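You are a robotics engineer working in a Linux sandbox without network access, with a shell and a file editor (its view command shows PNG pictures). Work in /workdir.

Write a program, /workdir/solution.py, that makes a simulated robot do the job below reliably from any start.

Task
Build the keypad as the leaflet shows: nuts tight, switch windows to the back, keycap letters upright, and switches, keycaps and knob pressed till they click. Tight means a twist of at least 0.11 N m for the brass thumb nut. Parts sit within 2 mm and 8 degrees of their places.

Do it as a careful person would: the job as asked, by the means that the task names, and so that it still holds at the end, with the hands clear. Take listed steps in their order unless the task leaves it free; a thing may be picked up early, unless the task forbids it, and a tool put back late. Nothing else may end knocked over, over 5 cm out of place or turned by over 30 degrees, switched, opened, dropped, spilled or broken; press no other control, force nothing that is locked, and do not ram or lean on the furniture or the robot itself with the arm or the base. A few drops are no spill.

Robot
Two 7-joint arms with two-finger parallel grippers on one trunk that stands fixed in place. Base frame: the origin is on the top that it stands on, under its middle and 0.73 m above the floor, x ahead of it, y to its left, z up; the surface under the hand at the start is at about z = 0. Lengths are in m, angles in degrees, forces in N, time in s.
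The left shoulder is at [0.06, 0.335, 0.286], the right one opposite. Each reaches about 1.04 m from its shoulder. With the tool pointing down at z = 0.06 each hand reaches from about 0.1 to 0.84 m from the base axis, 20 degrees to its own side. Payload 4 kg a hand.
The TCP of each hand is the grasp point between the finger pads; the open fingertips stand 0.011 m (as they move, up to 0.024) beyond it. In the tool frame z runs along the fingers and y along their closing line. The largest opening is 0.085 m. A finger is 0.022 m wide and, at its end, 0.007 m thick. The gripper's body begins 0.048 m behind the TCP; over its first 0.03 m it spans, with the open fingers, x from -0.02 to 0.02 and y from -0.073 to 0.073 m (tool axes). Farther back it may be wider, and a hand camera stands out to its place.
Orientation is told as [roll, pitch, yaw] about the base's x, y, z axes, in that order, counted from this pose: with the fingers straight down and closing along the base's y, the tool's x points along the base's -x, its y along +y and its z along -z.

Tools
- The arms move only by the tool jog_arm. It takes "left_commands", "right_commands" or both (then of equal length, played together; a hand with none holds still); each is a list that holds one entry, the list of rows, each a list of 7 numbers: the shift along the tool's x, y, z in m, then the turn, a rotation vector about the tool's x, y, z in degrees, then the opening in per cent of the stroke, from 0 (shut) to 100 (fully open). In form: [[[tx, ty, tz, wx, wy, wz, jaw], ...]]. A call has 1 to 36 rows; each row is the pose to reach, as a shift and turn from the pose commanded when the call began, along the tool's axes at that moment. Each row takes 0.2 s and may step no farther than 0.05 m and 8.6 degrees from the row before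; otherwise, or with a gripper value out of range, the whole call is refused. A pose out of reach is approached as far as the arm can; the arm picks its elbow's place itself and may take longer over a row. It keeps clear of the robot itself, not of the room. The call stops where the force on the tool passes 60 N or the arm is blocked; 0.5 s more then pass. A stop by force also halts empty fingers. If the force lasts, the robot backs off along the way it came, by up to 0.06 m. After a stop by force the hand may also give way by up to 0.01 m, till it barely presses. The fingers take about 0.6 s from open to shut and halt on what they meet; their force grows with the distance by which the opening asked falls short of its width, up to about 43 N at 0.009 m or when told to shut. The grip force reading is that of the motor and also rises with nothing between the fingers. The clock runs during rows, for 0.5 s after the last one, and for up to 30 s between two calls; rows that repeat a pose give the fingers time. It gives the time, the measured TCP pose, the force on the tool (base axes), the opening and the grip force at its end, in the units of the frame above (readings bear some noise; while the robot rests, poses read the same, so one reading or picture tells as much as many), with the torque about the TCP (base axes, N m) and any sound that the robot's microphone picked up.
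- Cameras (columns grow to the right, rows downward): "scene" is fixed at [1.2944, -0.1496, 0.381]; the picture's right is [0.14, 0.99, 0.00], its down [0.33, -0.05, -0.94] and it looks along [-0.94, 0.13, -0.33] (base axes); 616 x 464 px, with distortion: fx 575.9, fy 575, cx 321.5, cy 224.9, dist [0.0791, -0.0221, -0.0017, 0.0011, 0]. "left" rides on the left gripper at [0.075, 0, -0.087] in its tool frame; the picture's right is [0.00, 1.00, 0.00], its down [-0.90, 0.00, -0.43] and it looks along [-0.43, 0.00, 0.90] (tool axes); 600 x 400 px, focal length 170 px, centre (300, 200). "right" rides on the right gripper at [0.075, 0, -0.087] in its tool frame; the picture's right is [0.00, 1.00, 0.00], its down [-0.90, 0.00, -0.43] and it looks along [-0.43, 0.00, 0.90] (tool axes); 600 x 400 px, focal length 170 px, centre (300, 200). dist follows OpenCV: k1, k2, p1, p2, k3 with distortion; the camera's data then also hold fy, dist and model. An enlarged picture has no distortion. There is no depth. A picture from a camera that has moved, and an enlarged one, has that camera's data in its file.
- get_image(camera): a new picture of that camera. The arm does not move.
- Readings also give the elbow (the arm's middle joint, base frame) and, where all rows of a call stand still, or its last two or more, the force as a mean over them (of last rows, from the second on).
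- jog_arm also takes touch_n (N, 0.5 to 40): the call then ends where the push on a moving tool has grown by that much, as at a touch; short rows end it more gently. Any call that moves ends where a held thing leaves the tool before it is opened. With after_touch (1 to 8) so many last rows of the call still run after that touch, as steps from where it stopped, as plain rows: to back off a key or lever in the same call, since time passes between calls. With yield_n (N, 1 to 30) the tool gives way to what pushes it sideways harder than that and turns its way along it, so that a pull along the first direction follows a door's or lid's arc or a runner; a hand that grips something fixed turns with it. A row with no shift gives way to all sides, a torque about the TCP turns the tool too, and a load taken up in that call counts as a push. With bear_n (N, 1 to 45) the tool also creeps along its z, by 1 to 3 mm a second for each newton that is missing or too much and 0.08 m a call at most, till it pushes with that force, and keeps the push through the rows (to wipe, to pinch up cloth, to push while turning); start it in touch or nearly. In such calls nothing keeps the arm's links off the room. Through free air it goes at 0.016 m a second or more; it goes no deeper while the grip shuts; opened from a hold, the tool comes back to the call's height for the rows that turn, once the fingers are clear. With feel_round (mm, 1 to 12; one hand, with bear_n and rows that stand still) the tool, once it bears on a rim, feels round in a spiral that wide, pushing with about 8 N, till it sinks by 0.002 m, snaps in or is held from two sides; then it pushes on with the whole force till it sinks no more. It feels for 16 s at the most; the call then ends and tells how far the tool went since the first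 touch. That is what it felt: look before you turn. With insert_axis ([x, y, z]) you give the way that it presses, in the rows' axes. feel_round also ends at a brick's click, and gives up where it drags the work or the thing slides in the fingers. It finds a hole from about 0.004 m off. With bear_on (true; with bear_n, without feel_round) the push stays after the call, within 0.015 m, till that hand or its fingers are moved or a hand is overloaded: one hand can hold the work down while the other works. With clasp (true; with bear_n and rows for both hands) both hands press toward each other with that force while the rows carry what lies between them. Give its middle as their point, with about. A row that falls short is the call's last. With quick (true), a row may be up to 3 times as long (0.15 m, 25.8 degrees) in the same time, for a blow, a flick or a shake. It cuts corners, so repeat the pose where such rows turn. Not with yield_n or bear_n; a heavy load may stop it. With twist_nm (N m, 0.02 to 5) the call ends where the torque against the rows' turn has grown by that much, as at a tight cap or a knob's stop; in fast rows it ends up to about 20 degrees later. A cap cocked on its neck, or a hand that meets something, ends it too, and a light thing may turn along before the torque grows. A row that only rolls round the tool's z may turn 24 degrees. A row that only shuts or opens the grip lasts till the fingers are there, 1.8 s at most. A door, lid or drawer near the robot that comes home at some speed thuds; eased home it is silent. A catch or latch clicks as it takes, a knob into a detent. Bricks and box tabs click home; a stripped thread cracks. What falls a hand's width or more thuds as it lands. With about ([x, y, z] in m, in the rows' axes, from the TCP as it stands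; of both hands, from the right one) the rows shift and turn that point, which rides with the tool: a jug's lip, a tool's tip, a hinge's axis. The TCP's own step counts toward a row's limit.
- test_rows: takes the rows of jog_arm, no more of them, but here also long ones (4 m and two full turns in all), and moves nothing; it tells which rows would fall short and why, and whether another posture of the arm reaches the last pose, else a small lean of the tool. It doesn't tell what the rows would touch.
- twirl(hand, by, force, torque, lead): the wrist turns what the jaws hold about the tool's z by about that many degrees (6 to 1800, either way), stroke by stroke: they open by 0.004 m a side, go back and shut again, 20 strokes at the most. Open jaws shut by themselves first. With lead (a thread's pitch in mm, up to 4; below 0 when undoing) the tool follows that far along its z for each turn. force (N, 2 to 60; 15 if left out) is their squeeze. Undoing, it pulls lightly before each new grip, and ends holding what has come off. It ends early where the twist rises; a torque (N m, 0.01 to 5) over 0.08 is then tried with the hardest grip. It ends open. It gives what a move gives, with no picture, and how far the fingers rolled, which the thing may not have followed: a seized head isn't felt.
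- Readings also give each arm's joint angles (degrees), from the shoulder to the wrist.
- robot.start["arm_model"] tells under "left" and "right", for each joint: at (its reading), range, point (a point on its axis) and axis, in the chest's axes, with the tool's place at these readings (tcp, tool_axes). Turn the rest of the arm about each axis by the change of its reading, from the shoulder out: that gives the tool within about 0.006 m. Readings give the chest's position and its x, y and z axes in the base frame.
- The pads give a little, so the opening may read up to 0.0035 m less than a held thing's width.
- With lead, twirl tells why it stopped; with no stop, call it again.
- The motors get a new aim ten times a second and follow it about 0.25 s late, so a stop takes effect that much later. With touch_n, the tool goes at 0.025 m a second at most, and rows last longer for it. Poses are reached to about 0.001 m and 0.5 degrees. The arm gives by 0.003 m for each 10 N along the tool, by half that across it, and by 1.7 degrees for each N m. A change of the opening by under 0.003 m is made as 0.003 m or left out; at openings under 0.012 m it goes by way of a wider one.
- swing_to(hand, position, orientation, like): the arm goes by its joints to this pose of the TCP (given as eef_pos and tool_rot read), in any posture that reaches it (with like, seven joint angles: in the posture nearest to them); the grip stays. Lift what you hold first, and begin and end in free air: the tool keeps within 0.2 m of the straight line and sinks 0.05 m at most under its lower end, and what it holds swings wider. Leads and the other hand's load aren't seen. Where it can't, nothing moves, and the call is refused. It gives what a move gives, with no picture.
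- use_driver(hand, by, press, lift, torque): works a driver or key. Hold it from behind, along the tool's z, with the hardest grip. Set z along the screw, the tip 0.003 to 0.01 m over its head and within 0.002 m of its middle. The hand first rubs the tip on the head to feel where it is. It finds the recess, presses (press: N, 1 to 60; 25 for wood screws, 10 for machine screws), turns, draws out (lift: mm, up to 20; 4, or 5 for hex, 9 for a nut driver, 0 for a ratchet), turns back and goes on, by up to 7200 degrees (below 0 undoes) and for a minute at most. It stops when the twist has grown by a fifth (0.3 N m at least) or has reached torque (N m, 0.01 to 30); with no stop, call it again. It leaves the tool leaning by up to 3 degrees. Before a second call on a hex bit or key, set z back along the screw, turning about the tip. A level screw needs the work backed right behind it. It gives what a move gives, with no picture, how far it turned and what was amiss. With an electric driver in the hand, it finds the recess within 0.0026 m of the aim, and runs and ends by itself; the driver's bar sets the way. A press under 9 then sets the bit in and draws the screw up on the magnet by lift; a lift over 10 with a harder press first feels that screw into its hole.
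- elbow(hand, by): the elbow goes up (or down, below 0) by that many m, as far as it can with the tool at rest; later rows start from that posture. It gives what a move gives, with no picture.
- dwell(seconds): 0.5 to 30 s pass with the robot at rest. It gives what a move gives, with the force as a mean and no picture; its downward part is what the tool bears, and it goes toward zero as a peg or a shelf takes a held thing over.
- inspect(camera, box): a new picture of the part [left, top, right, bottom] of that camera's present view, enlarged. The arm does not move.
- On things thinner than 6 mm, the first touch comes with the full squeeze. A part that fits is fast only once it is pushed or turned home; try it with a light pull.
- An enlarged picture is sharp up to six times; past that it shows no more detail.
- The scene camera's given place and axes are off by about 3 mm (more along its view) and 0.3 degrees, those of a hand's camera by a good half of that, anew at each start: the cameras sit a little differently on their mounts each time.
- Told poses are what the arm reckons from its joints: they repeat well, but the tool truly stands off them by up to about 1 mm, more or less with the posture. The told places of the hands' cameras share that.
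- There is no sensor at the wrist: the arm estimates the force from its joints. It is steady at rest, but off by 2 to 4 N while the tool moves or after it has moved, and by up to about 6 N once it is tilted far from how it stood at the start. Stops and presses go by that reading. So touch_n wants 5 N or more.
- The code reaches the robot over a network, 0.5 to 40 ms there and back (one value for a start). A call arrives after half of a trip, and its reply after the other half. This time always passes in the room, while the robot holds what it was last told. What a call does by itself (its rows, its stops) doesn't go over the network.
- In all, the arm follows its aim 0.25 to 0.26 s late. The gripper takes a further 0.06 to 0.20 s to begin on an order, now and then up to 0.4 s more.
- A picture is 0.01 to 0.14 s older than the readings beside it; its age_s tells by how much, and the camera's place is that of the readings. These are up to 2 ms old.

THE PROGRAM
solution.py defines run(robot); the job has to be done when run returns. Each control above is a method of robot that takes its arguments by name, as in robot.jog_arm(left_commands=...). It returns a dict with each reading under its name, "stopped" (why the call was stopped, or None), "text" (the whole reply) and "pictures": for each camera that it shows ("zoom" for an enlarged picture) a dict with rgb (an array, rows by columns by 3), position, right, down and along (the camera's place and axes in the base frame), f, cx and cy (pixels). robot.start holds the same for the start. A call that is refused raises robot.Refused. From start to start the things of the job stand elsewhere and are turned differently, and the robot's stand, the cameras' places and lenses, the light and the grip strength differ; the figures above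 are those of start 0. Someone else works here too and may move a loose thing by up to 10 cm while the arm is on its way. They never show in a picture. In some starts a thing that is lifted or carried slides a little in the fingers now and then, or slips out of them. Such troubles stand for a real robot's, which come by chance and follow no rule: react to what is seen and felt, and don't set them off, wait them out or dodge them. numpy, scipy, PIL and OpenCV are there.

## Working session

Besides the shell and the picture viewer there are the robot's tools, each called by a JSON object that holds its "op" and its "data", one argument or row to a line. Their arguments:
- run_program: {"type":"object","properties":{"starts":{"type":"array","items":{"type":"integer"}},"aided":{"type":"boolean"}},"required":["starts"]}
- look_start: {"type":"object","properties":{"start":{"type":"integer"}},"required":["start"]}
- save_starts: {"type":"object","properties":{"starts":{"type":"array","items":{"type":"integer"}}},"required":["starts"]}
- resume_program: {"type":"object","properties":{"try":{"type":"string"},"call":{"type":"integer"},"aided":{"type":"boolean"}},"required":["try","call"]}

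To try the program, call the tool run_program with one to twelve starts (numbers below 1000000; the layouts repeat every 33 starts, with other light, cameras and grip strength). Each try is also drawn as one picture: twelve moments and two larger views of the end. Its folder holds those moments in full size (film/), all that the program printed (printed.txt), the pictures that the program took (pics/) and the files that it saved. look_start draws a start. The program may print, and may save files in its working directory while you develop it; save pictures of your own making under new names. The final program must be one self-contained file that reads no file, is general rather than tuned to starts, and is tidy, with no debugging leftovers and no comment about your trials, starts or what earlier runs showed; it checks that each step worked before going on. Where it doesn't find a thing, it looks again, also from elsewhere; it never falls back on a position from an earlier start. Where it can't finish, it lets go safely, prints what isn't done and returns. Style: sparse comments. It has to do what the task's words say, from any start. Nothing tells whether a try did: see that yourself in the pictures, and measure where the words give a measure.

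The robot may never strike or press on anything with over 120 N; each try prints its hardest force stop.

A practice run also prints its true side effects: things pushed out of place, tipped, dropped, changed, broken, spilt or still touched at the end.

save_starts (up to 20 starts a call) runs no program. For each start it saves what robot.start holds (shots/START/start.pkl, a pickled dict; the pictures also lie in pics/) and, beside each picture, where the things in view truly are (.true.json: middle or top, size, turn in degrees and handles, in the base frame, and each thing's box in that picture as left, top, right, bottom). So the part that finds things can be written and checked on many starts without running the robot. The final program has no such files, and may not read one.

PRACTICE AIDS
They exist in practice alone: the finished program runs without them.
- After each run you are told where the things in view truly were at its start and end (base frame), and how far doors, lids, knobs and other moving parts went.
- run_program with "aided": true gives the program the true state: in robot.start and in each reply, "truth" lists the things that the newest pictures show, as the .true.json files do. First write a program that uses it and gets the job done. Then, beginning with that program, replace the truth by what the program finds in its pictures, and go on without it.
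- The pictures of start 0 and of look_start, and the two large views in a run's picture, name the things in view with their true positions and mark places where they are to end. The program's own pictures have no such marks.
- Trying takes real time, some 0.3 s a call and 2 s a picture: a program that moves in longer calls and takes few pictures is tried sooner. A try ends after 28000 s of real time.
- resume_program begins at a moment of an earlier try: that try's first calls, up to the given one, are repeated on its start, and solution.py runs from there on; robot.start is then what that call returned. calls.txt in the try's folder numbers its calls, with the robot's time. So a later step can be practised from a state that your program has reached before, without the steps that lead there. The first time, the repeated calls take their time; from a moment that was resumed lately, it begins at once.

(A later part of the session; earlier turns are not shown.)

```bash
cd /workdir/dev; cat src/00_head.py src/15_parts.py src/30_arm.py
```

```text
"""Builds the keypad: board, plate, two thumb nuts, five switches, five keycaps, knob.

Poses are 4x4 matrices in metres. A part's frame has its origin in the middle of its
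underside, x to the keypad's right, y to its back and z up.
"""
import itertools
from collections import namedtuple
from contextlib import suppress
from functools import cache
from operator import itemgetter

import cv2
import numpy as np
from scipy.sparse.csgraph import dijkstra
from scipy.spatial import ConvexHull
from scipy.spatial.transform import Rotation

cv2.setNumThreads(1)

MM = 1e-3
HANDS = ("left", "right")
X, Y, Z = np.eye(3)
DOWN = np.diag([-1.0, 1.0, -1.0, 1.0])
first = itemgetter(0)


class Trouble(Exception):
    """A step did not go as planned."""


# ---------------------------------------------------------------- poses

def pose(p=(0, 0, 0), R=None):
    T = np.eye(4)
    T[:3, 3] = p
    if R is not None:
        T[:3, :3] = R
    return T


def shift(x=0.0, y=0.0, z=0.0):
    return pose((x, y, z))


def rot(vector):
    return cv2.Rodrigues(np.asarray(vector, float))[0]


def turn(axis, degrees):
    return pose(R=rot(np.asarray(axis) * np.radians(degrees)))


def rotvec(R):
    return Rotation.from_matrix(R[:3, :3]).as_rotvec()


def inv(T):
    return pose(-T[:3, :3].T @ T[:3, 3], T[:3, :3].T)


def apply(T, points):
    return np.asarray(points) @ T[:3, :3].T + T[:3, 3]


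def norm(v):
    return np.sqrt(np.sum(np.square(v), axis=-1))


def unit(v):
    return v / np.maximum(norm(v), 1e-12)[..., None]


def ramp(value, low, high):
    return np.clip((value - low) / (high - low), 0, 1)


def wrap(degrees, period=360):
    return (degrees + period / 2) % period - period / 2


def angle(a, b):
    return np.degrees(np.arccos(np.clip(np.dot(a, b), -1, 1)))


def apart(A, B):
    return norm(A[:3, 3] - B[:3, 3]), np.degrees(norm(rotvec(inv(A) @ B)))


def heading(T):
    return np.degrees(np.arctan2(T[1, 0], T[0, 0]))


def flat(x, y, z, yaw):
    return shift(x, y, z) @ turn(Z, yaw)


def swing(a, b):
    """Rotation vector of the shortest turn from direction a to direction b."""
    axis = np.cross(a, b)
    if norm(axis) < 1e-9:
        axis = np.cross(a, Y if abs(a[1]) < 0.9 else X)
    return unit(axis) * np.radians(angle(a, b))


def nudged(T, step, pivot):
    """T shifted by step[:3] and turned by step[3:] about its own point pivot."""
    R = rot(step[3:]) @ T[:3, :3]
    return pose(apply(T, pivot) + step[:3] - R @ pivot, R)
# ---------------------------------------------------------------- the kit (mm)

KEYS = {"green": (-17.05, -9.525), "yellow": (2, -9.525), "blue": (21.05, -9.525), "red": (2, 9.525),
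        "purple": (53, -9.525)}
LETTERS = {"green": (13.3, [(-27, -31, -5, 33, 4, 33, 26, -31), (-16, -10, 20, -11)]),
           "yellow": (12.3, [(19, 23, 10, 30, -12, 31, -24, 20, -19, 7, 17, -4, 22, -18, 12, -30, -13, -30, -25, -21)]),
           "blue": (14, [(-26, 31, -26, -31, 7, -31, 23, -14, 24, 13, 6, 30, -28, 30)]),
           "red": (13.3, [(-41, 30, -22, -33, 0, 31, 23, -33, 42, 31)]),
           "purple": (8, [(-59, 14, -52, 14, -51, -10, -59, -17, -69, -12), (-38, 14, -38, -12, -27, -17, -15, -11, -15, 14),
                          (-2, -15, 1, 15, 13, -15, 27, 15, 28, -15), (41, -15, 41, 13, 60, 14, 64, 0, 44, -5)])}
STUDS = [(-78, 8), (78, 8)]
ENCODER = (-46, 0)
BASE_TOP = 14
PITCH = 0.8 * MM
SQUARE = (0, 90, 180, 270)
OFFSETS = (0, -2.5, 2.5, -6, 6, -9, 9)


def base_shape():
    shape = Shape(3.1)
    shape.box("dark", 179.4, 55.6, 0, BASE_TOP)
    shape.above(BASE_TOP - 1)
    shape.step = 1.3 * MM
    for stud in STUDS:
        shape.loft("metal", *[circle(d, z, *stud, 12) for d, z in ((5, BASE_TOP), (5, 29.3), (2.6, 31))])
    return shape.done()


def board_shape():
    shape = Shape(3.1)
    shape.box("green", 176, 52, 0, 1.6)
    for hole in STUDS + list(KEYS.values()):
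        shape.opening("metal", circle(5.1, 1.6, *hole, 12))
    shape.box("metal", 11.8, 11.8, 1.6, 7.6, *ENCODER)
    shape.loft("metal", *[circle(d, z, *ENCODER, 12) for d, z in ((6, 7.6), (6, 19), (4, 20))])
    return shape.done()


def plate_shape():
    shape = Shape(3.1)
    shape.box("shade", 176, 52, 0, 5, top="light")
    for hole in [ENCODER, *KEYS.values()]:
        shape.opening("light", oblong(14.1, 14.1, 5, *hole))
    for hole in STUDS:
        shape.opening("light", circle(5, 5, *hole, 12))
    return shape.done()


def block_shape():
    shape = Shape(3.1)
    shape.box("dark", 236, 95, 0, 14)
    shape.above(13)
    return shape.done()


def nut_shape():
    shape = Shape(1.3)
    shape.loft("metal", circle(15.85, 0), circle(15.85, 12), top="brass")
    shape.opening("metal", circle(5.4, 12))
    shape.opening("metal", circle(7.4, 0), -Z)
    return shape.done()


def switch_shape(colour):
    shape = Shape(1.3)
    shape.loft(colour, circle(1, 0, sides=6), circle(3.8, 1.6, sides=6), circle(3.8, 3, sides=6))
    shape.loft(colour, oblong(11.5, 11.5, 3), oblong(13.9, 13.9, 4.6), oblong(13.9, 13.9, 7.8))
    shape.box(colour, 15.6, 15.6, 7.8, 8.6)
    shape.loft(colour, oblong(14.3, 14.3, 8.6), oblong(12.7, 12.7, 14))
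    for pin in ((-3.81, 2.54), (2.54, 5.08)):
        shape.box("light", 1, 1, 0, 3, *pin)
    shape.box("light", 8.1, 3.75, 11.5, 14.3, 0, 5)
    shape.box("dark", 4.04, 1.26, 14, 18.1)
    shape.box("dark", 1.26, 4.04, 14, 18.1)
    return shape.done()


def cap_shape(colour):
    shape, wider = Shape(1.3), 4.76 * (colour == "purple")
    shape.loft(colour, *[oblong(d + wider, d, z, corner=0.45) for d, z in ((17.45, 0), (17.45, 4.2), (14.2, 9.9), (13, 10.5))])
    shape.mark("dark" if colour == "yellow" else "light", 10.5, *LETTERS[colour])
    shape.mark("dark", 0, 20, [(-11, -11, 11, -11, 11, 11, -11, 11, -11, -11, 11, 11)])
    return shape.done()


def knob_shape():
    shape = Shape(1.3)
    shape.loft("metal", *[circle(d, z, sides=24) for d, z in ((20.9, 0), (20.5, 15.2), (19.7, 16))])
    shape.mark("dark", 0, 62, [(0, 0, 0, 0)])
    return shape.done()


def pads_shape(opening):
    """The finger pads in the tool frame, with only those edges that stand free in the hand's picture."""
    shape, tip, inner = Shape(0.5), fingertip(opening) / MM + 0.15, opening / 2 / MM + 0.1
    side = [(10.85, tip - 37.3)] + [(6.55 + 4.3 * np.cos(a), tip - 4.3 + 4.3 * np.sin(a))
                                    for a in np.linspace(0, np.pi / 2, 5)]
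    profile = side + [(-x, z) for x, z in side[::-1]]
    for faces in ((inner + 6.7, inner), (-inner, -inner - 6.7)):
        shape.loft("dark", *[np.array([(x, y, z) for x, z in profile]) * MM for y in faces])
    shape.samples = [s for s in shape.samples if s[0][2] / MM > tip - (35 if s[0][0] < 0 else 10)]
    return shape.done()


def pinches(width, yaws, centre, face, pitches, depths, offsets=(0,), extra=0.0):
    """Grips on two opposite faces of the given half sizes: tool pose, width and cost of each."""
    points = np.array([(u, 0, v) for u in np.linspace(-1, 1, 9) * face[0] for v in np.linspace(-1, 1, 7) * face[1]]) * MM
    tip, grips = fingertip(width * MM), []
    for pitch, depth, offset in itertools.product(pitches, depths, offsets):
        tool = turn(Y, pitch) @ DOWN @ shift(offset * MM, 0, depth * MM - tip)
        x, _, z = apply(inv(tool), points).T
        held = np.mean((np.abs(x) < 0.0105) & (z < tip))
        cost = extra + 3 * (1 - held) + abs(offset) / 8 + abs(wrap(pitch, 90)) / 30
        if held > 0.2:
            grips += [(pose(np.array(centre) * MM) @ turn(Z, yaw) @ tool, width * MM, cost) for yaw in yaws]
    return grips


class Part:
    """seat is its place on the base, at is where it was last seen, known is whether that was from close by.

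    tilts are the ways it can lie, from upright to the worst; twins are the turns that leave it the same;
    proud is how far it stands over its seat before it is pressed or screwed down.
    """

    def __init__(self, name, paint, shape, seat, grips, proud=0, tilts=(0,), twins=(np.eye(4),)):
        self.name, self.kind, self.paint, self.shape = name, name.split()[-1], paint, shape
        self.seat, self.proud, self.small = pose(np.array(seat) * MM), proud * MM, bool(shape.half[0] < 0.02)
        self.grips, self.widths, self.costs = (np.array(column) for column in zip(*grips))
        self.tilts, self.twins, self.sides = tilts, np.array(twins), (0,) if len(twins) > 1 else SQUARE
        self.rests = [self.lying(tilt, side) for tilt in tilts for side in (self.sides if tilt % 180 else (0,))]
        self.ways_down = np.array([self.lying(tilt, side) for tilt in {*tilts, *(15, 30) * self.small}
                                   for side in (SQUARE if tilt % 180 else (0,))])
        self.bulk = np.array([bulk(*np.c_[points.min(0), points.max(0)] / MM) for points, _ in shape.solids])
        self.straight = self.grips[:, 2, 2] < -0.999
        self.detail = shape if name in ("board", "plate") else shape.creased()
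        self.at, self.missed_at, self.known, self.mounted, self.done = None, None, False, False, False
        self.hue, self.not_at, self.laid_to, self.tries = "yellow" if paint == "brass" else paint, [], np.zeros(2), 0

    def lying(self, tilt, side=0):
        """Its pose when it lies with that tilt over the origin."""
        return self.grounded(turn(X, tilt) @ turn(Z, side))

    def grounded(self, T):
        return pose((*-apply(T, self.shape.middle)[:2], -self.foot(T))) @ T

    def foot(self, T):
        return apply(T, self.shape.corners)[:, 2].min()

    @property
    def middle(self):
        return apply(self.at, self.shape.middle)

    @property
    def found_anew(self):
        return self.missed_at is not None and norm((self.middle - self.missed_at)[:2]) < 2 * MM

    def missing(self, T):
        """Notes that it is not at the pose where it should be."""
        self.at, self.missed_at = None, np.minimum(apply(T, self.shape.middle), (9, 9, 0.03))
        self.known = self.mounted = self.done = False
        self.laid_to = np.zeros(2)
        return Trouble(f"the {self.name} is not where it should be")


def kit():
    """The base, then the parts in the leaflet's order."""
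    slants, any_pitch = range(-60, 61, 10), range(-180, 180, 10)
    round_twins = [turn(Z, a) for a in range(0, 360, 15)]
    plate_top = BASE_TOP + 1.6 + 5

    def by_sides(width, height, half, depths):
        return [grip for x in range(-75, 76, 15)
                for grip in pinches(width, (0, 180), (x, 0, height), (8, half), slants, depths, (0, -7, 7), abs(x) / 25)]

    def cap_grips(wider):
        return [grip for yaws, more in (((0, 180), 0), ((90, 270), wider))
                for grip in pinches(17.45 + more, yaws, (0, 0, 2.6), (7, 1.6), any_pitch, (0.5, 1.6, 3.5, 6), OFFSETS)]

    # At yaw 0 the hand hides the board's long end from its camera.
    board_grips = [grip for yaw in SQUARE for grip in
                   pinches(11.8, (yaw,), (*ENCODER, 5), (5.5, 2.5), slants, (0, 1, 2.4), OFFSETS, 4 * (yaw == 0))]
    nut_grips = pinches(16.2, (0,), (0, 0, 7), (2, 5), any_pitch, (1.5, 3, 5.5), OFFSETS)
    switch_grips = (pinches(15.6, SQUARE, (0, 0, 11), (6, 1.5), (0,), (2.2,), OFFSETS)
                    + pinches(15.6, SQUARE, (0, 0, 8.4), (7, 0.3), any_pitch, (2, 4, 6), OFFSETS))
    return [
        Part("base", "dark", base_shape(), (0, 0, 0), by_sides(56, 8, 5, (2, 5.5))),
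        Part("board", "green", board_shape(), (0, 0, BASE_TOP), board_grips),
        Part("plate", "light", plate_shape(), (0, 0, BASE_TOP + 1.6), by_sides(52, 3, 2, (2.3, 4))),
        *[Part(f"{side} nut", "brass", nut_shape(), (*stud, plate_top), nut_grips, 4.4, (0, 90, 180), round_twins)
          for side, stud in zip(HANDS, STUDS)],
        *[Part(f"{colour} switch", colour, switch_shape(colour), (*key, plate_top - 7.8), switch_grips, 1.2, (0, 30, 104, 142))
          for colour, key in KEYS.items()],
        *[Part(f"{colour} keycap", colour, cap_shape(colour), (*key, plate_top + 6.1),
               cap_grips(4.76 * (colour == "purple")), 1.7, (0, 105, 180)) for colour, key in KEYS.items()],
        Part("knob", "metal", knob_shape(), (*ENCODER, plate_top + 2.1),
             pinches(20.8, (0,), (0, 0, 9), (2, 6), any_pitch, (2, 4, 7), OFFSETS), 1.7, (0, 90, 180), round_twins)]
# ---------------------------------------------------------------- the arms

STROKE = 0.085
GIVE = 0.6 * MM
TIGHT = 0.2
UPPER_ARM, FOREARM, WRIST = 0.4208, 0.3143, 0.3095
POST_REACH = 0.104
COLUMN = joined([bulk(0, 0, (-50, 200), 49), bulk((-54, 0), 28, (0, 115)), bulk(0, 0, (230, 286), 56)])
CAMERA = shift(0.0757, 0, -0.087) @ turn(Y, -25.5) @ turn(Z, 90)


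def about(axis, radians):
    """Batched rotations about coordinate axis 1 (y) or 2 (z)."""
    K = np.cross(np.eye(3), np.eye(3)[axis])
    radians = np.asarray(radians)[..., None, None]
    return np.eye(3) + np.sin(radians) * K + (1 - np.cos(radians)) * K @ K


def hand_bulk(opening, closed=None):
    """The hand's boxes in the tool frame, over the fingers' way from one opening to another."""
    closed = opening if closed is None else closed
    tip, near, far = fingertip(closed) / MM, closed / 2 / MM, opening / 2 / MM
    fingers = [bulk(x, (side * near, side * (far + out)), (tip - high, tip - low))
               for x, out, low, high in ((8.5, 7, 0, 3), (11, 7, 2.5, 38), (7.5, 13.5, 6.5, 40), (20, 30, 40, 75))
               for side in (1, -1)]
    return joined(fingers, [bulk(20, 73, (-95, -48), 3), bulk((66, 98), 13, (-116, -82), 4),
                            bulk((-54, 66), 15, (-119, -81), 3), bulk((38, 82), 45, (-170, -133), 5),
                            bulk(0, 0, (-310, -125), 52)])


def heard(reply, *sounds):
    return any(sound in str(reply.get("heard")) for sound in sounds)


class Arm:
    def __init__(self, robot, name, readings):
        self.robot, self.name, self.readings = robot, name, readings
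        self.side = 1 if name == "left" else -1
        model = robot.start["arm_model"][name]
        chest = pose(readings["chest position"], np.transpose(readings["chest axes"]))
        points, axes = apply(chest, model["point"]), unit(np.array(model["axis"]) @ chest[:3, :3].T)
        self.first, self.limits = np.array(model["at"]), np.array(model["range"])
        self.first_tool = chest @ pose(model["tcp"], Rotation.from_matrix(np.transpose(model["tool_axes"])).as_matrix())
        self.lines = np.stack([np.c_[points, np.ones(7)], np.c_[axes, np.zeros(7)]], 2)
        self.twists = np.zeros((7, 4, 4))
        self.twists[:, :3, :3] = np.cross(np.eye(3), axes[:, None])
        self.twists[:, :3, 3] = np.cross(points, axes)
        self.shoulder = np.r_[points[0, :2], points[1, 2]]
        self.column = placed(pose(self.shoulder * [1, 1, 0]), COLUMN)
        self.links = rod(0.62 * points[1] + 0.38 * points[3], points[3], 62), rod(points[3], points[5], 58)
        self.mount, self.mounts, self.white = np.eye(4), [], np.ones(3)
        self.aim, self.asked, self.busy, self.settled = self.tool, STROKE, False, True
        self.load = self.hold = self.width = self.empty = self.popped_at = None

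    @property
    def tool(self):
        R = Rotation.from_euler("xyz", self.read("tool_rot"), degrees=True).as_matrix()
        return pose(self.read("eef_pos"), R) @ DOWN

    @property
    def joints(self):
        return self.read("joint angles")

    @property
    def opening(self):
        return float(self.read("gripper_width"))

    def read(self, what):
        return np.array(self.readings[f"{self.name}_{what}"], float)

    def frames(self, joints):
        """How each link has moved since the start; the last entry is the tool's pose."""
        a = np.radians(joints - self.first)[..., None, None]
        steps = np.eye(4) + np.sin(a) * self.twists + (1 - np.cos(a)) * (self.twists @ self.twists)
        frames = list(itertools.accumulate(np.moveaxis(steps, -3, 0), np.matmul))
        return np.array(frames + [frames[-1] @ self.first_tool])

    def follow(self, joints, T):
        """The joints after the least motion that brings the tool to a pose nearby."""
        for _ in range(30):
            frames = self.frames(joints)
            error = np.r_[T[:3, 3] - frames[7, :3, 3], rotvec(T @ inv(frames[7]))]
            if norm(error) < 1e-4:
                return joints
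            points, axes = np.moveaxis((frames[:7] @ self.lines)[:, :3], 2, 0)
            J = np.c_[np.cross(axes, frames[7, :3, 3] - points), axes].T
            step = np.degrees(J.T @ np.linalg.solve(J @ J.T + 1e-5 * np.eye(6), error))
            joints = joints + step * min(1, 8 / np.abs(step).max())
        return np.full(7, np.nan)

    def leeway(self, joints):
        return np.nan_to_num(np.minimum(joints - self.limits[:, 0], self.limits[:, 1] - joints), nan=-99)

    def postures(self, T):
        """Rough joint angles for tool poses, for each swivel of the elbow and bend of the wrist that clears the post."""
        swivel = np.radians([0, 20, -20, 40, -40] * 2)
        bend = np.repeat([1, -1], 5)
        T = T[..., None, :, :]
        span = T[..., :3, 3] - WRIST * T[..., :3, 2] - self.shoulder
        with np.errstate(invalid="ignore"):
            q4 = np.arccos((norm(span) ** 2 - UPPER_ARM ** 2 - FOREARM ** 2) / (2 * UPPER_ARM * FOREARM))
        upper = (about(2, np.arctan2(span[..., 1], span[..., 0])) @ about(1, np.arccos(unit(span)[..., 2]))
                 @ about(2, swivel) @ about(1, -np.arctan2(FOREARM * np.sin(q4), UPPER_ARM + FOREARM * np.cos(q4))))
        wrist = np.swapaxes(upper @ about(1, q4), -1, -2) @ T[..., :3, :3] @ about(2, np.pi)

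        def angles(R, sign):
            return (np.arctan2(sign * R[..., 1, 2], sign * R[..., 0, 2]), sign * np.arccos(np.clip(R[..., 2, 2], -1, 1)),
                    np.arctan2(sign * R[..., 2, 1], -sign * R[..., 2, 0]))

        joints = np.stack(np.broadcast_arrays(*angles(upper, -np.sign(upper[..., 2, 0])), q4, *angles(wrist, bend)), -1)
        elbow, end = (self.shoulder + UPPER_ARM * upper[..., 2])[..., :2], (self.shoulder + span)[..., :2]
        along = np.clip(np.sum(end * (end - elbow), -1) / norm(end - elbow) ** 2, 0, 1)
        joints[norm(end + along[..., None] * (elbow - end)) < POST_REACH] = np.nan
        return np.degrees(joints) * [-self.side, 1, self.side, 1, self.side, 1, self.side]

    def reach(self, *poses):
        """The cost of passing through some poses in one posture (inf: it can't), and the joints at the first."""
        joints = np.array([self.postures(T) for T in poses])
        leeway = self.leeway(joints)
        cost = (np.sum(np.maximum(1 - leeway / [90, 25, 40, 22, 40, 25, 50], 0) ** 2, -1) * 4
                + (joints[..., 2] / 50) ** 2 + (joints[..., 4] / 100) ** 2).max(0)
        cost[(leeway.min((0, -1)) < 4) | ~(np.ptp(joints, axis=0)[..., :6].max(-1) < 50)] = np.inf
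        cost[~(np.ptp(joints[..., 6], axis=0) < 150)] = np.inf
        best = cost.argmin(-1)
        return cost.min(-1), np.take_along_axis(joints[0], best[..., None, None], -2)[..., 0, :]

    def bulk(self, joints, hand=None):
        frames = self.frames(joints)
        if hand is None:
            hand = joined(hand_bulk(self.opening), placed(self.hold, self.load.bulk) if self.load else [])
        return joined(placed(frames[2], self.links[0]), placed(frames[4], self.links[1]), placed(frames[7], hand))

    def call(self, control, **arguments):
        reply = getattr(self.robot, control)(**arguments)
        self.readings.update(reply)
        self.settled = False
        if heard(reply, "pop"):
            self.popped_at = apply(self.tool, fingertip(self.opening) * Z)
        if self.load and (self.opening < self.empty or "left the tool" in reply["text"]):
            lost, self.load, self.aim = self.load, None, self.tool
            raise lost.missing(self.tool @ self.hold)
        return reply

    def jog(self, poses, openings=None, **options):
        """Rows count from the pose last commanded, so that pose is kept in aim."""
        rows = [[*step[:3, 3], *np.degrees(rotvec(step)), 100 * opening / STROKE]
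                for step, opening in zip(inv(self.aim) @ poses, openings or itertools.repeat(self.asked))]
        reply = self.call("jog_arm", **{f"{self.name}_commands": [np.round(rows, 6).tolist()]}, **options)
        way, self.aim = unit((poses[-1] - self.aim)[:3, 3]), poses[-1]
        if reply["stopped"]:
            self.aim = pose(way * (way @ (self.tool - self.aim)[:3, 3])) @ self.aim
        off, turned = apart(self.aim, self.tool)
        if off > 2.5 * MM + GIVE * norm(self.read("contact_force")) or turned > 3:
            self.aim = self.tool
        return reply

    def move(self, T, pace=0.02, **options):
        """A straight move; pace is the length of a row."""
        way = inv(self.aim) @ T
        rows = int(np.clip(np.ceil(max(norm(way[:3, 3]) / pace, np.degrees(norm(rotvec(way))) / 6)), 1, 36))
        return self.jog([self.aim @ pose(way[:3, 3] * u, rot(rotvec(way) * u)) for u in np.arange(1, rows + 1) / rows],
                        **options)

    def rolled(self, degrees):
        return [self.aim @ turn(Z, a) for a in np.linspace(0, degrees, int(abs(degrees) / 23) + 2)]

    def roll(self, degrees):
        return self.jog(self.rolled(degrees)[1:])

    def spin(self, degrees, opening):
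        """Two quick strokes that turn what stands between the fingers."""
        way = self.rolled(degrees)
        return self.jog((way + way[::-1]) * 2, ([opening] * len(way) + [self.asked] * len(way)) * 2)

    def tighten(self, degrees):
        """One stroke with feeling; tells whether the twist rose to TIGHT."""
        start = self.aim
        reply = self.call("twirl", hand=self.name, by=float(degrees), lead=PITCH / MM, torque=TIGHT)
        self.aim = self.tool
        self.roll(heading(inv(self.aim) @ start))
        return "torque asked" in reply["text"]

    def grip(self, opening):
        self.asked = min(opening, STROKE)
        return self.jog([self.aim] * 2)

    def take(self, part, width):
        self.grip(width - 0.01 if width > 0.04 else 0)
        self.load, self.width, self.empty = part, width, 0.6 * self.asked + 0.4 * width

    def swing(self, joints, T=None):
        T = self.frames(joints)[7] if T is None else T
        angles = Rotation.from_matrix((T @ DOWN)[:3, :3]).as_euler("xyz", degrees=True)
        try:
            reply = self.call("swing_to", hand=self.name, position=T[:3, 3].tolist(), orientation=angles.tolist(),
                              like=joints.tolist())
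            self.aim = self.tool if reply["stopped"] else T
        except self.robot.Refused:
            way = self.frames(np.linspace(self.joints, joints, int(np.abs(joints - self.joints).max() / 20) + 2))[7]
            for waypoint in [*way[1:-1], T]:
                reply = self.move(waypoint)
                if reply["stopped"]:
                    break
        if reply["stopped"] or apart(self.tool, T)[0] > 0.01:
            raise Trouble(f"the {self.name} arm did not get through")

    def picture(self, zoom=1, centre=(300, 200)):
        if not self.settled:
            self.jog([self.aim])
            self.settled = True
        half = np.array([300, 200]) / zoom
        centre = np.clip(np.round(centre), half, (600, 400) - half)
        reply = self.robot.inspect(camera=self.name, box=np.r_[centre - half, centre + half].tolist())
        return View(reply["pictures"]["zoom"], self.mount, self.white, self.tool, self.opening)

    def look(self, point, zoom=6):
        seen = apply(inv(self.tool @ CAMERA), point)
        return self.picture(zoom, (300, 200) + 170 * seen[:2] / max(seen[2], MM))

    def balance(self, point):
        """Takes the table around a point for a middle grey."""
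        self.white = self.white * np.median(self.look(point, 3.5).rgb, axis=(0, 1)) / 128

    def calibrate(self):
        """Finds the camera's seat from where it sees the open finger pads."""
        view = self.look(apply(self.tool, -5 * MM * Z), 3)
        view.free[:], view.place = 1, view.told
        pads, agreement = fit(pads_shape(STROKE + 0.1 * MM), self.tool, [view], (4, 4, 4, 0.2, 0.2, 0.2), 6 * MM)
        self.mounts.append((agreement, inv(view.told) @ self.tool @ inv(pads) @ view.told))
        best = max(agreement for agreement, _ in self.mounts)
        good = np.array([mount for agreement, mount in self.mounts if agreement > best - 0.1])
        self.mount = pose(np.median(good[:, :3, 3], 0), Rotation.from_matrix(good[:, :3, :3]).mean().as_matrix())
```

```bash
cd /workdir/dev; cat src/10_shape.py src/20_fit.py
```

```text
# ---------------------------------------------------------------- shapes

# Where two paints meet, the earlier one is the cue for the edge.
PAINTS = ["metal", "red", "yellow", "green", "blue", "purple", "brass", "dark", "light", "shade"]
FACE = np.dstack(np.meshgrid(*[np.linspace(-10, 10, 301) * MM] * 2, 0))


def oblong(width, depth, z, x=0.0, y=0.0, corner=0.0):
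    a, b = width / 2, depth / 2
    half = [(a, -b), (a, b)]
    if corner:
        half = [(a - corner, -b), (a, corner - b), (a, b - corner), (a - corner, b)]
    return np.array([(x + s * u, y + s * v, z) for s in (1, -1) for u, v in half]) * MM


def circle(diameter, z, x=0.0, y=0.0, sides=20):
    a = np.arange(sides) * 2 * np.pi / sides
    radius = diameter / 2 / np.cos(np.pi / sides) ** 0.5
    return np.column_stack([x + radius * np.cos(a), y + radius * np.sin(a), np.full(sides, z)]) * MM


class Shape:
    """A rigid thing as convex solids, with samples along the edges of their faces."""

    def __init__(self, step):
        self.step = step * MM
        self.samples, self.solids, self.planes, self.plane_paints, self.marks = [], [], [], [], []

    def edge(self, a, b, facing, paint, beyond=None, hole=False):
        along = unit(b - a)
        count = max(1, round(norm(b - a) / self.step))
        for u in (np.arange(count) + 0.5) / count:
            self.samples.append((a + u * (b - a), along, facing, np.cross(along, facing),
                                 facing if beyond is None else beyond, beyond is not None, hole, PAINTS.index(paint)))

    def loft(self, paint, *rings, top=None):
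        n, points = len(rings[0]), np.vstack(rings)
        faces = [[k + i, k + (i + 1) % n, k + n + (i + 1) % n, k + n + i]
                 for k in range(0, len(points) - n, n) for i in range(n)]
        faces += [list(range(n))[::-1], list(range(len(points) - n, len(points)))]
        paints = [paint] * (len(faces) - 1) + [top or paint]
        normals = [unit(np.cross(points[f[1]] - points[f[0]], points[f[2]] - points[f[1]])) for f in faces]
        owner = {(a, b): k for k, f in enumerate(faces) for a, b in zip(f, f[1:] + f[:1])}
        for (a, b), k in owner.items():
            other = owner[b, a]
            self.edge(points[a], points[b], normals[k], paints[k], normals[other] if paints[other] == paints[k] else None)
        self.solids.append((points, paint))
        self.planes.append(np.array([[*normal, normal @ points[f[0]]] for normal, f in zip(normals, faces)]))
        self.plane_paints.append(np.array([PAINTS.index(p) for p in paints]))

    def box(self, paint, width, depth, low, high, x=0.0, y=0.0, top=None):
        self.loft(paint, oblong(width, depth, low, x, y), oblong(width, depth, high, x, y), top=top)

    def opening(self, paint, ring, facing=Z):
        ring = ring[::-1] if facing[2] > 0 else ring
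        for a, b in zip(ring, np.roll(ring, -1, 0)):
            self.edge(a, b, facing, paint, hole=True)

    def mark(self, paint, z, width, strokes):
        """Strokes (in tenths of a mm) on the top face or, at z = 0, on the underside."""
        ink = np.zeros(FACE.shape[:2], np.uint8)
        lines = [np.int32(np.reshape(stroke, (-1, 2)) * 24 + 2400) for stroke in strokes]
        ink = cv2.GaussianBlur(np.float32(cv2.polylines(ink, lines, False, 1, round(width * 1.5), shift=4)), (0, 0), 3)
        self.marks.append((z * MM, ink, PAINTS.index(paint)))
        facing, inward = Z if z else -Z, np.dstack([*np.gradient(ink)[::-1], 0 * ink])
        for contour in cv2.findContours(np.uint8(ink > 0.5), cv2.RETR_LIST, cv2.CHAIN_APPROX_NONE)[0]:
            for u, v in contour[::15, 0]:
                point, along = FACE[v, u] + z * MM * Z, unit(np.cross(inward[v, u], facing)) * 0.1 * MM
                self.edge(point - along, point + along, facing, paint, hole=True)

    def creased(self):
        """The same shape for close-ups, in which every sharp edge shows whatever its paint."""
        shape = Shape(0)
        shape.solids, shape.planes = self.solids, self.planes
        shape.plane_paints = [np.full_like(paints, PAINTS.index("shade")) for paints in self.plane_paints]
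        shape.samples = [(at, along, facing, outward, beyond, seam and facing @ beyond > 0.6, hole, PAINTS.index("metal"))
                         for at, along, facing, outward, beyond, seam, hole, _ in self.samples]
        return shape.done()

    def join(self, other, offset):
        self.samples += [(at + offset, *rest) for at, *rest in other.samples]
        self.solids += [(points + offset, paint) for points, paint in other.solids]
        self.planes += [planes + np.outer(planes[:, :3] @ offset, (0, 0, 0, 1)) for planes in other.planes]
        self.plane_paints += other.plane_paints

    def above(self, z):
        """Leaves out the lower edges, which shadows blur."""
        self.samples = [sample for sample in self.samples if sample[0][2] > z * MM]

    def done(self):
        (self.at, self.along, self.facing, self.outward, self.beyond,
         self.seam, self.hole, self.paint) = (np.array(column) for column in zip(*self.samples))
        corners = np.vstack([points for points, _ in self.solids])
        self.corners = corners[ConvexHull(corners).vertices]
        self.middle = (corners.min(0) + corners.max(0)) / 2
        self.half = np.ptp(corners, axis=0) / 2
        return self

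    def cast(self, eye, aims):
        """Distance to, and paint of, the first face on each ray; inf and -1 for a miss."""
        rays = unit(aims - eye)
        distance, paint = np.full(len(rays), np.inf), np.full(len(rays), -1)
        for planes, paints in zip(self.planes, self.plane_paints):
            rate = rays @ planes[:, :3].T
            rate[rate == 0] = 1e-12
            t = (planes[:, 3] - planes[:, :3] @ eye) / rate
            entries = np.where(rate < 0, t, -np.inf)
            entry = entries.max(1)
            hit = (entry < np.where(rate > 0, t, np.inf).min(1)) & (entry < distance) & (entry > 0)
            distance[hit], paint[hit] = entry[hit], paints[entries.argmax(1)[hit]]
        hits = eye + rays * np.minimum(distance, 9)[:, None]
        for z, ink, mark in self.marks:
            u, v = np.int32(np.clip(hits[:, :2] / MM * 15 + 150.5, 0, 300)).T
            paint[(np.abs(hits[:, 2] - z) < 1e-6) & (ink[v, u] > 0.5)] = mark
        return distance, paint


def fingertip(opening):
    """How far the fingertips stand beyond the TCP."""
    return np.sqrt(0.05715 ** 2 - (opening / 2 - 0.0055) ** 2) - 0.0326


def hand_outline(opening):
    """Convex pieces that cover the gripper in its own camera's picture (tool frame)."""
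    tip, inner = fingertip(opening), opening / 2 - 0.9 * MM
    sections = [[(0.0115, inner, inner + 0.008, tip + 0.4 * MM), (0.0115, inner, inner + 0.016, tip - 0.006),
                 (0.0115, inner, inner + 0.016, tip - 0.039)],
                [(0.02, inner, inner + 0.03, tip - 0.038), (0.02, 0.003, 0.07, -0.066)]]
    pieces = [np.array([(sx * x, side * y, z) for x, *ys, z in section for y in ys for sx in (1, -1)])
              for section in sections for side in (1, -1)]
    return pieces + [np.vstack([oblong(44, 60, -48), oblong(74, 80, -80)])]
# ---------------------------------------------------------------- pictures

HUES = {"red": (-32, 12), "yellow": (33, 68), "brass": (22, 62), "wood": (12, 38),
        "green": (105, 172), "blue": (195, 236), "purple": (248, 300)}


class View:
    """A picture with the camera's pose (x right, y down, z along)."""

    def __init__(self, picture, mount, white, tool=None, opening=None):
        axes = np.stack([picture[k] for k in ("right", "down", "along")], 1)
        self.told = pose(picture["position"], Rotation.from_matrix(axes).as_matrix())
        self.place = self.told @ mount
        self.f = picture["f"]
        self.centre = np.array([picture["cx"], picture["cy"]]) - 0.5
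        self.rgb = cv2.GaussianBlur(np.float32(picture["rgb"]), (0, 0), 0.7) / np.float32(white)
        self.size = np.array(self.rgb.shape[1::-1])
        self.grey = self.rgb.mean(2)
        self.hue, saturation, value = cv2.split(cv2.cvtColor(self.rgb, cv2.COLOR_RGB2HSV))
        self.saturation = saturation * value / (value + 8)
        self.glare = ramp(np.float32(picture["rgb"][..., :2].min(2)), 235, 250)
        self.maps = {}
        self.free = np.ones(self.grey.shape, np.uint8)
        self.tool = tool
        if tool is not None:
            for corners in hand_outline(opening):
                self.cover(apply(tool, corners))

    def project(self, points):
        q = (np.asarray(points) - self.place[:3, 3]) @ self.place[:3, :3]
        return self.centre + self.f * q[..., :2] / np.maximum(q[..., 2:], 1e-3)

    def ray(self, pixels):
        q = (np.asarray(pixels, float) - self.centre) / self.f
        return unit(np.concatenate([q, np.ones_like(q[..., :1])], -1) @ self.place[:3, :3].T)

    def on_level(self, pixels, z):
        ray = self.ray(pixels)
        return self.place[:3, 3] + ray * (z - self.place[2, 3]) / np.minimum(ray[..., 2:], -1e-3)

    def fill(self, image, points, value):
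        hull = cv2.convexHull(np.int32(np.clip(self.project(points), -4000, 4000) * 16))
        cv2.fillConvexPoly(image, hull, value, shift=4)

    def cover(self, points):
        self.fill(self.free, points, 0)

    def sample(self, image, pixels):
        pixels = np.float32(pixels)
        grid = pixels.reshape(-1, pixels.shape[-2], 2)
        return cv2.remap(image, grid, None, cv2.INTER_LINEAR).reshape(pixels.shape[:-1] + image.shape[2:])

    def shows(self, pixels):
        return self.sample(self.free, pixels) > 0

    def paper(self):
        warmth = cv2.GaussianBlur(np.log((self.rgb[..., 0] + 1) / (self.rgb[..., 2] + 1)), (0, 0), 1)
        return ramp(warmth, 0.02, 0.07) * ramp(warmth, 0.2, 0.15) * ramp(self.grey, 100, 140)

    def likeness(self, paint):
        """Per pixel, a measure that is higher on that paint than beside it."""
        if paint not in self.maps:
            if paint in HUES:
                low, high = HUES[paint]
                inside = (high - low) / 2 - np.abs(wrap(self.hue - (low + high) / 2))
                self.maps[paint] = np.maximum(ramp(inside, -4, 4) * ramp(self.saturation, 0.1, 0.4),
                                              self.glare * (paint == "brass"))
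            else:
                self.maps[paint] = np.log(self.grey + 8) * (2.5 if paint == "light" else -1.5)
        return self.maps[paint]


# ---------------------------------------------------------------- fitting shapes to pictures

def outline(shape, T, view, screens=()):
    """Samples of the shape's edges at which the picture should change its paint."""
    eye = apply(inv(T), view.place[:3, 3])
    sight = unit(eye - shape.at)
    hidden_seam = shape.seam & (np.sum(shape.beyond * sight, 1) > 0)
    index = np.flatnonzero((np.sum(shape.facing * sight, 1) > 0.3 * shape.hole) & ~hidden_seam)
    if len(index):
        index = index[view.shows(view.project(apply(T, shape.at[index])))]
    if not len(index):
        return index, np.zeros((0, 2)), np.zeros(0, int)
    at, sight = shape.at[index], sight[index]
    across = unit(np.cross(shape.along[index], sight))
    across *= np.sign(np.sum(across * shape.outward[index], 1))[:, None]
    reach = norm(eye - at)
    inner, _ = shape.cast(eye, at - 0.02 * MM * shape.outward[index])
    outer, paint = shape.cast(eye, at + across * (2.5 * reach / view.f)[:, None])
    paint[shape.hole[index]] = -1
    keep = (inner > reach - 0.1 * MM) & (paint != shape.paint[index])
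    keep &= shape.hole[index] | (outer > reach - 1.5 * MM)
    for other, S in screens:
        to_other = inv(S) @ T
        for side in (-2, 2):
            aim = at + across * (side * reach / view.f)[:, None]
            keep &= other.cast(apply(to_other, eye), apply(to_other, aim))[0] > reach - 1.5 * MM
    pixels = view.project(apply(T, at))
    tangent = unit(view.project(apply(T, at + 0.1 * MM * shape.along[index])) - pixels)
    normal = tangent[:, ::-1] * [1, -1]
    normal *= np.sign(np.sum(normal * (view.project(apply(T, at + 0.1 * MM * across)) - pixels), 1))[:, None]
    return index[keep], normal[keep], paint[keep]


def match_edges(shape, T, view, span, screens=()):
    """For each visible edge sample: its index, image normal, the edge found and its strength."""
    index, normal, beside = outline(shape, T, view, screens)
    if not len(index):
        return index, normal, normal, np.zeros(0)
    pixels = view.project(apply(T, shape.at[index]))
    steps = np.arange(-span - 2, span + 3)
    line = pixels[:, None] + steps[None, :, None] * normal[:, None]
    lines = [line + k * (normal[:, ::-1] * [1, -1])[:, None] for k in (-1.2, 0, 1.2)]

    def profile(image, rows=slice(None)):
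        return sum(view.sample(image, each[rows]) for each in lines) / 3

    rgb = profile(view.rgb)
    slope = norm(rgb[:, 2:] - rgb[:, :-2])
    level = rgb[:, 2:-2].mean(2) + 15
    score = np.minimum(slope[:, 1:-1] / level / 0.08, 1)
    own = shape.paint[index]
    cue = np.where((beside >= 0) & (beside < own), beside, own)
    for paint in np.unique(cue):
        rows = cue == paint
        if PAINTS[paint] == "metal":
            score[rows] = np.tanh(slope[rows, 1:-1] / level[rows] / 0.15)
        elif PAINTS[paint] == "shade":
            score[rows] = 0
        else:
            like = profile(view.likeness(PAINTS[paint]), rows)
            drop = (like[:, :-4] - like[:, 4:]) * np.where(own[rows] == paint, 1, -1)[:, None]
            score[rows] *= np.tanh(np.maximum(drop, 0) / 0.5)
    free = view.shows(line)
    score *= (slope[:, 1:-1] >= slope[:, :-2]) & (slope[:, 1:-1] > slope[:, 2:]) & free[:, :-4] & free[:, 4:]
    best = np.argmax(score * np.exp(-0.7 * (steps[2:-2] / span) ** 2), 1)
    rows = np.arange(len(index))
    a, b, c = (slope[rows, best + k] for k in range(3))
    offset = best - span + np.clip(0.5 * (c - a) / np.maximum(2 * b - a - c, 1e-6), -0.5, 0.5)
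    keep = (cue != PAINTS.index("shade")) & free[:, span] & free[:, span + 4]
    return index[keep], normal[keep], (pixels + offset[:, None] * normal)[keep], score[rows, best][keep]


def edge_terms(shape, T, view, match):
    """Residuals in pixels, their gradients by each point's position, and the points."""
    index, normal, found, _ = match
    points = apply(T, shape.at[index])
    pixels = view.project(points)
    depth = (points - view.place[:3, 3]) @ view.place[:3, 2]
    gradient = np.column_stack([normal * view.f, -np.sum(normal * (pixels - view.centre), 1)]) / depth[:, None]
    return np.sum((pixels - found) * normal, 1), gradient @ view.place[:3, :3].T, points


def fit(shape, guess, views, spread, reach=3 * MM, axes=np.eye(3), screens=(), start=None):
    """Refines a pose on the pictures' edges; gives it with the share of edges that agree.

    spread is how far the guess may be off along and about the given axes (mm, degrees).
    """
    frame = np.kron(np.eye(2), axes.T) / np.r_[np.array(spread[:3]) * MM, np.radians(spread[3:])][:, None]
    T = guess if start is None else start
    scales = [view.f / norm(view.place[:3, 3] - apply(T, shape.middle)) for view in views]
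    for share in (1, 0.7, 0.4, 0.2, 0, 0):
        spans = [int(np.clip(reach * share * scale, 3, 40)) for scale in scales]
        matches = [match_edges(shape, T, view, span, screens) for view, span in zip(views, spans)]
        for sharp in (0.5, 0.25, 0.15):
            middle = apply(T, shape.middle)
            H = frame.T @ frame
            g = H @ np.r_[middle - apply(guess, shape.middle), rotvec(T @ inv(guess))]
            for view, match, span in zip(views, matches, spans):
                residual, gradient, points = edge_terms(shape, T, view, match)
                J = np.hstack([gradient, np.cross(points - middle, gradient)])
                weight = match[3] / (1 + (residual / (span * sharp)) ** 2) ** 2 / span
                H = H + J.T @ (J * weight[:, None])
                g = g + J.T @ (weight * residual)
            T = nudged(T, -np.linalg.solve(H, g), shape.middle)
    agree = [(np.abs(edge_terms(shape, T, view, match)[0]) < 1.5) & (match[3] > 0.2)
             for view, match in zip(views, matches)]
    agree = np.concatenate(agree)
    return T, agree.sum() / max(len(agree), 25)


def contrast(shape, poses, views):
    """For some poses near each other, how strongly the pictures change across the shape's edges."""
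    scores = np.zeros(len(poses))
    for view in views:
        index, normal, _ = outline(shape, poses[len(poses) // 2], view)
        if len(index):
            pixels = view.project(shape.at[index] @ poses[:, :3, :3].swapaxes(1, 2) + poses[:, None, :3, 3])
            image = np.where(view.free[..., None], np.log(view.rgb + 8), np.nan)
            step = view.sample(image, pixels + 2.5 * normal) - view.sample(image, pixels - 2.5 * normal)
            scores += np.nansum(np.tanh(2 * norm(step)), 1)
    return scores


class Patch:
    """The paints in a picture around a point, to be compared with those of a shape."""

    def __init__(self, view, point, paint):
        self.view, self.eye, self.paint = view, view.place[:3, 3], paint
        self.grid = np.dstack(np.mgrid[-33:34, -33:34] * 0.8 * MM) @ rot(swing(Z, unit(point - self.eye)))[:, :2].T
        value, coloured = view.rgb.max(2), view.likeness(paint if paint in HUES else "red")
        near = view.project(point + self.grid)
        value = value / np.average(view.sample(value, near) + 1, weights=view.sample(coloured, near) ** 4 + 1e-9)
        dark = ramp(value, 0.65, 0.4)
        self.evidence = (2 * np.dstack([coloured, dark, (1 - coloured) * (1 - dark)]) - 1) * view.free[..., None]
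        self.evidence = np.float32(self.evidence)

    def compare(self, shape, T):
        """What is seen around the shape's middle, and what should be seen there."""
        grid = apply(T, shape.middle) + self.grid
        inner = grid[14:-14, 14:-14]
        paints = shape.cast(apply(inv(T), self.eye), apply(inv(T), inner.reshape(-1, 3)))[1].reshape(inner.shape[:2])
        dark, light = paints == PAINTS.index("dark"), paints == PAINTS.index("light")
        wanted = np.dstack([(paints >= 0) & ~dark & ~light, 2 * dark, 2 * light])
        return self.view.sample(self.evidence, self.view.project(grid)), np.float32(wanted)

    def likeliest(self, shape, guesses, count):
        if self.paint not in HUES:
            return guesses[::2] + guesses[-1:]
        scored = []
        for T in guesses:
            _, score, _, (u, v) = cv2.minMaxLoc(cv2.matchTemplate(*self.compare(shape, T), cv2.TM_CCORR))
            scored.append((score, pose(self.grid[v + 19, u + 19]) @ T))
        return [T for _, T in sorted(scored, key=first)[-count:]]

    def rate(self, shape, T):
        """How much paint the shape accounts for, and what share of the shape is borne out."""
        core = self.view.project(apply(T, shape.middle) + self.grid[25:-25, 25:-25])
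        if self.paint not in HUES:
            return (1, 1) if self.view.sample(self.view.saturation, core).mean() < 0.25 else (0, 0)
        if self.paint == "brass" and self.view.sample(self.view.likeness("yellow"), core).mean() < 0.25:
            return 0, 0  # mere wood
        seen, wanted = self.compare(shape, T)
        votes = seen[14:-14, 14:-14] * wanted
        return votes.sum(), votes.sum() / max(np.abs(votes).sum(), 100)


def read_letter(part, T, view):
    """A keycap's pose, turned so that its letter is the way up that the picture shows."""
    if part.kind != "keycap" or angle(T[:3, 2], unit((view.place - T)[:3, 3])) > 65:
        return T
    z, ink, paint = part.shape.marks[0]
    image = view.rgb.min(2) if PAINTS[paint] == "light" else -view.rgb.max(2)

    def likeness(S):
        face = view.sample(image, view.project(apply(S, FACE + z * Z)))
        wide = 30 if part.paint == "purple" else 60
        return cv2.matchTemplate(face[67:-67, wide - 8:8 - wide], ink[75:-75, wide:-wide], cv2.TM_CCOEFF_NORMED).max()

    return max((T @ turn(Z, side) for side in part.sides[::1 + (part.paint == "purple")]), key=likeness)
```

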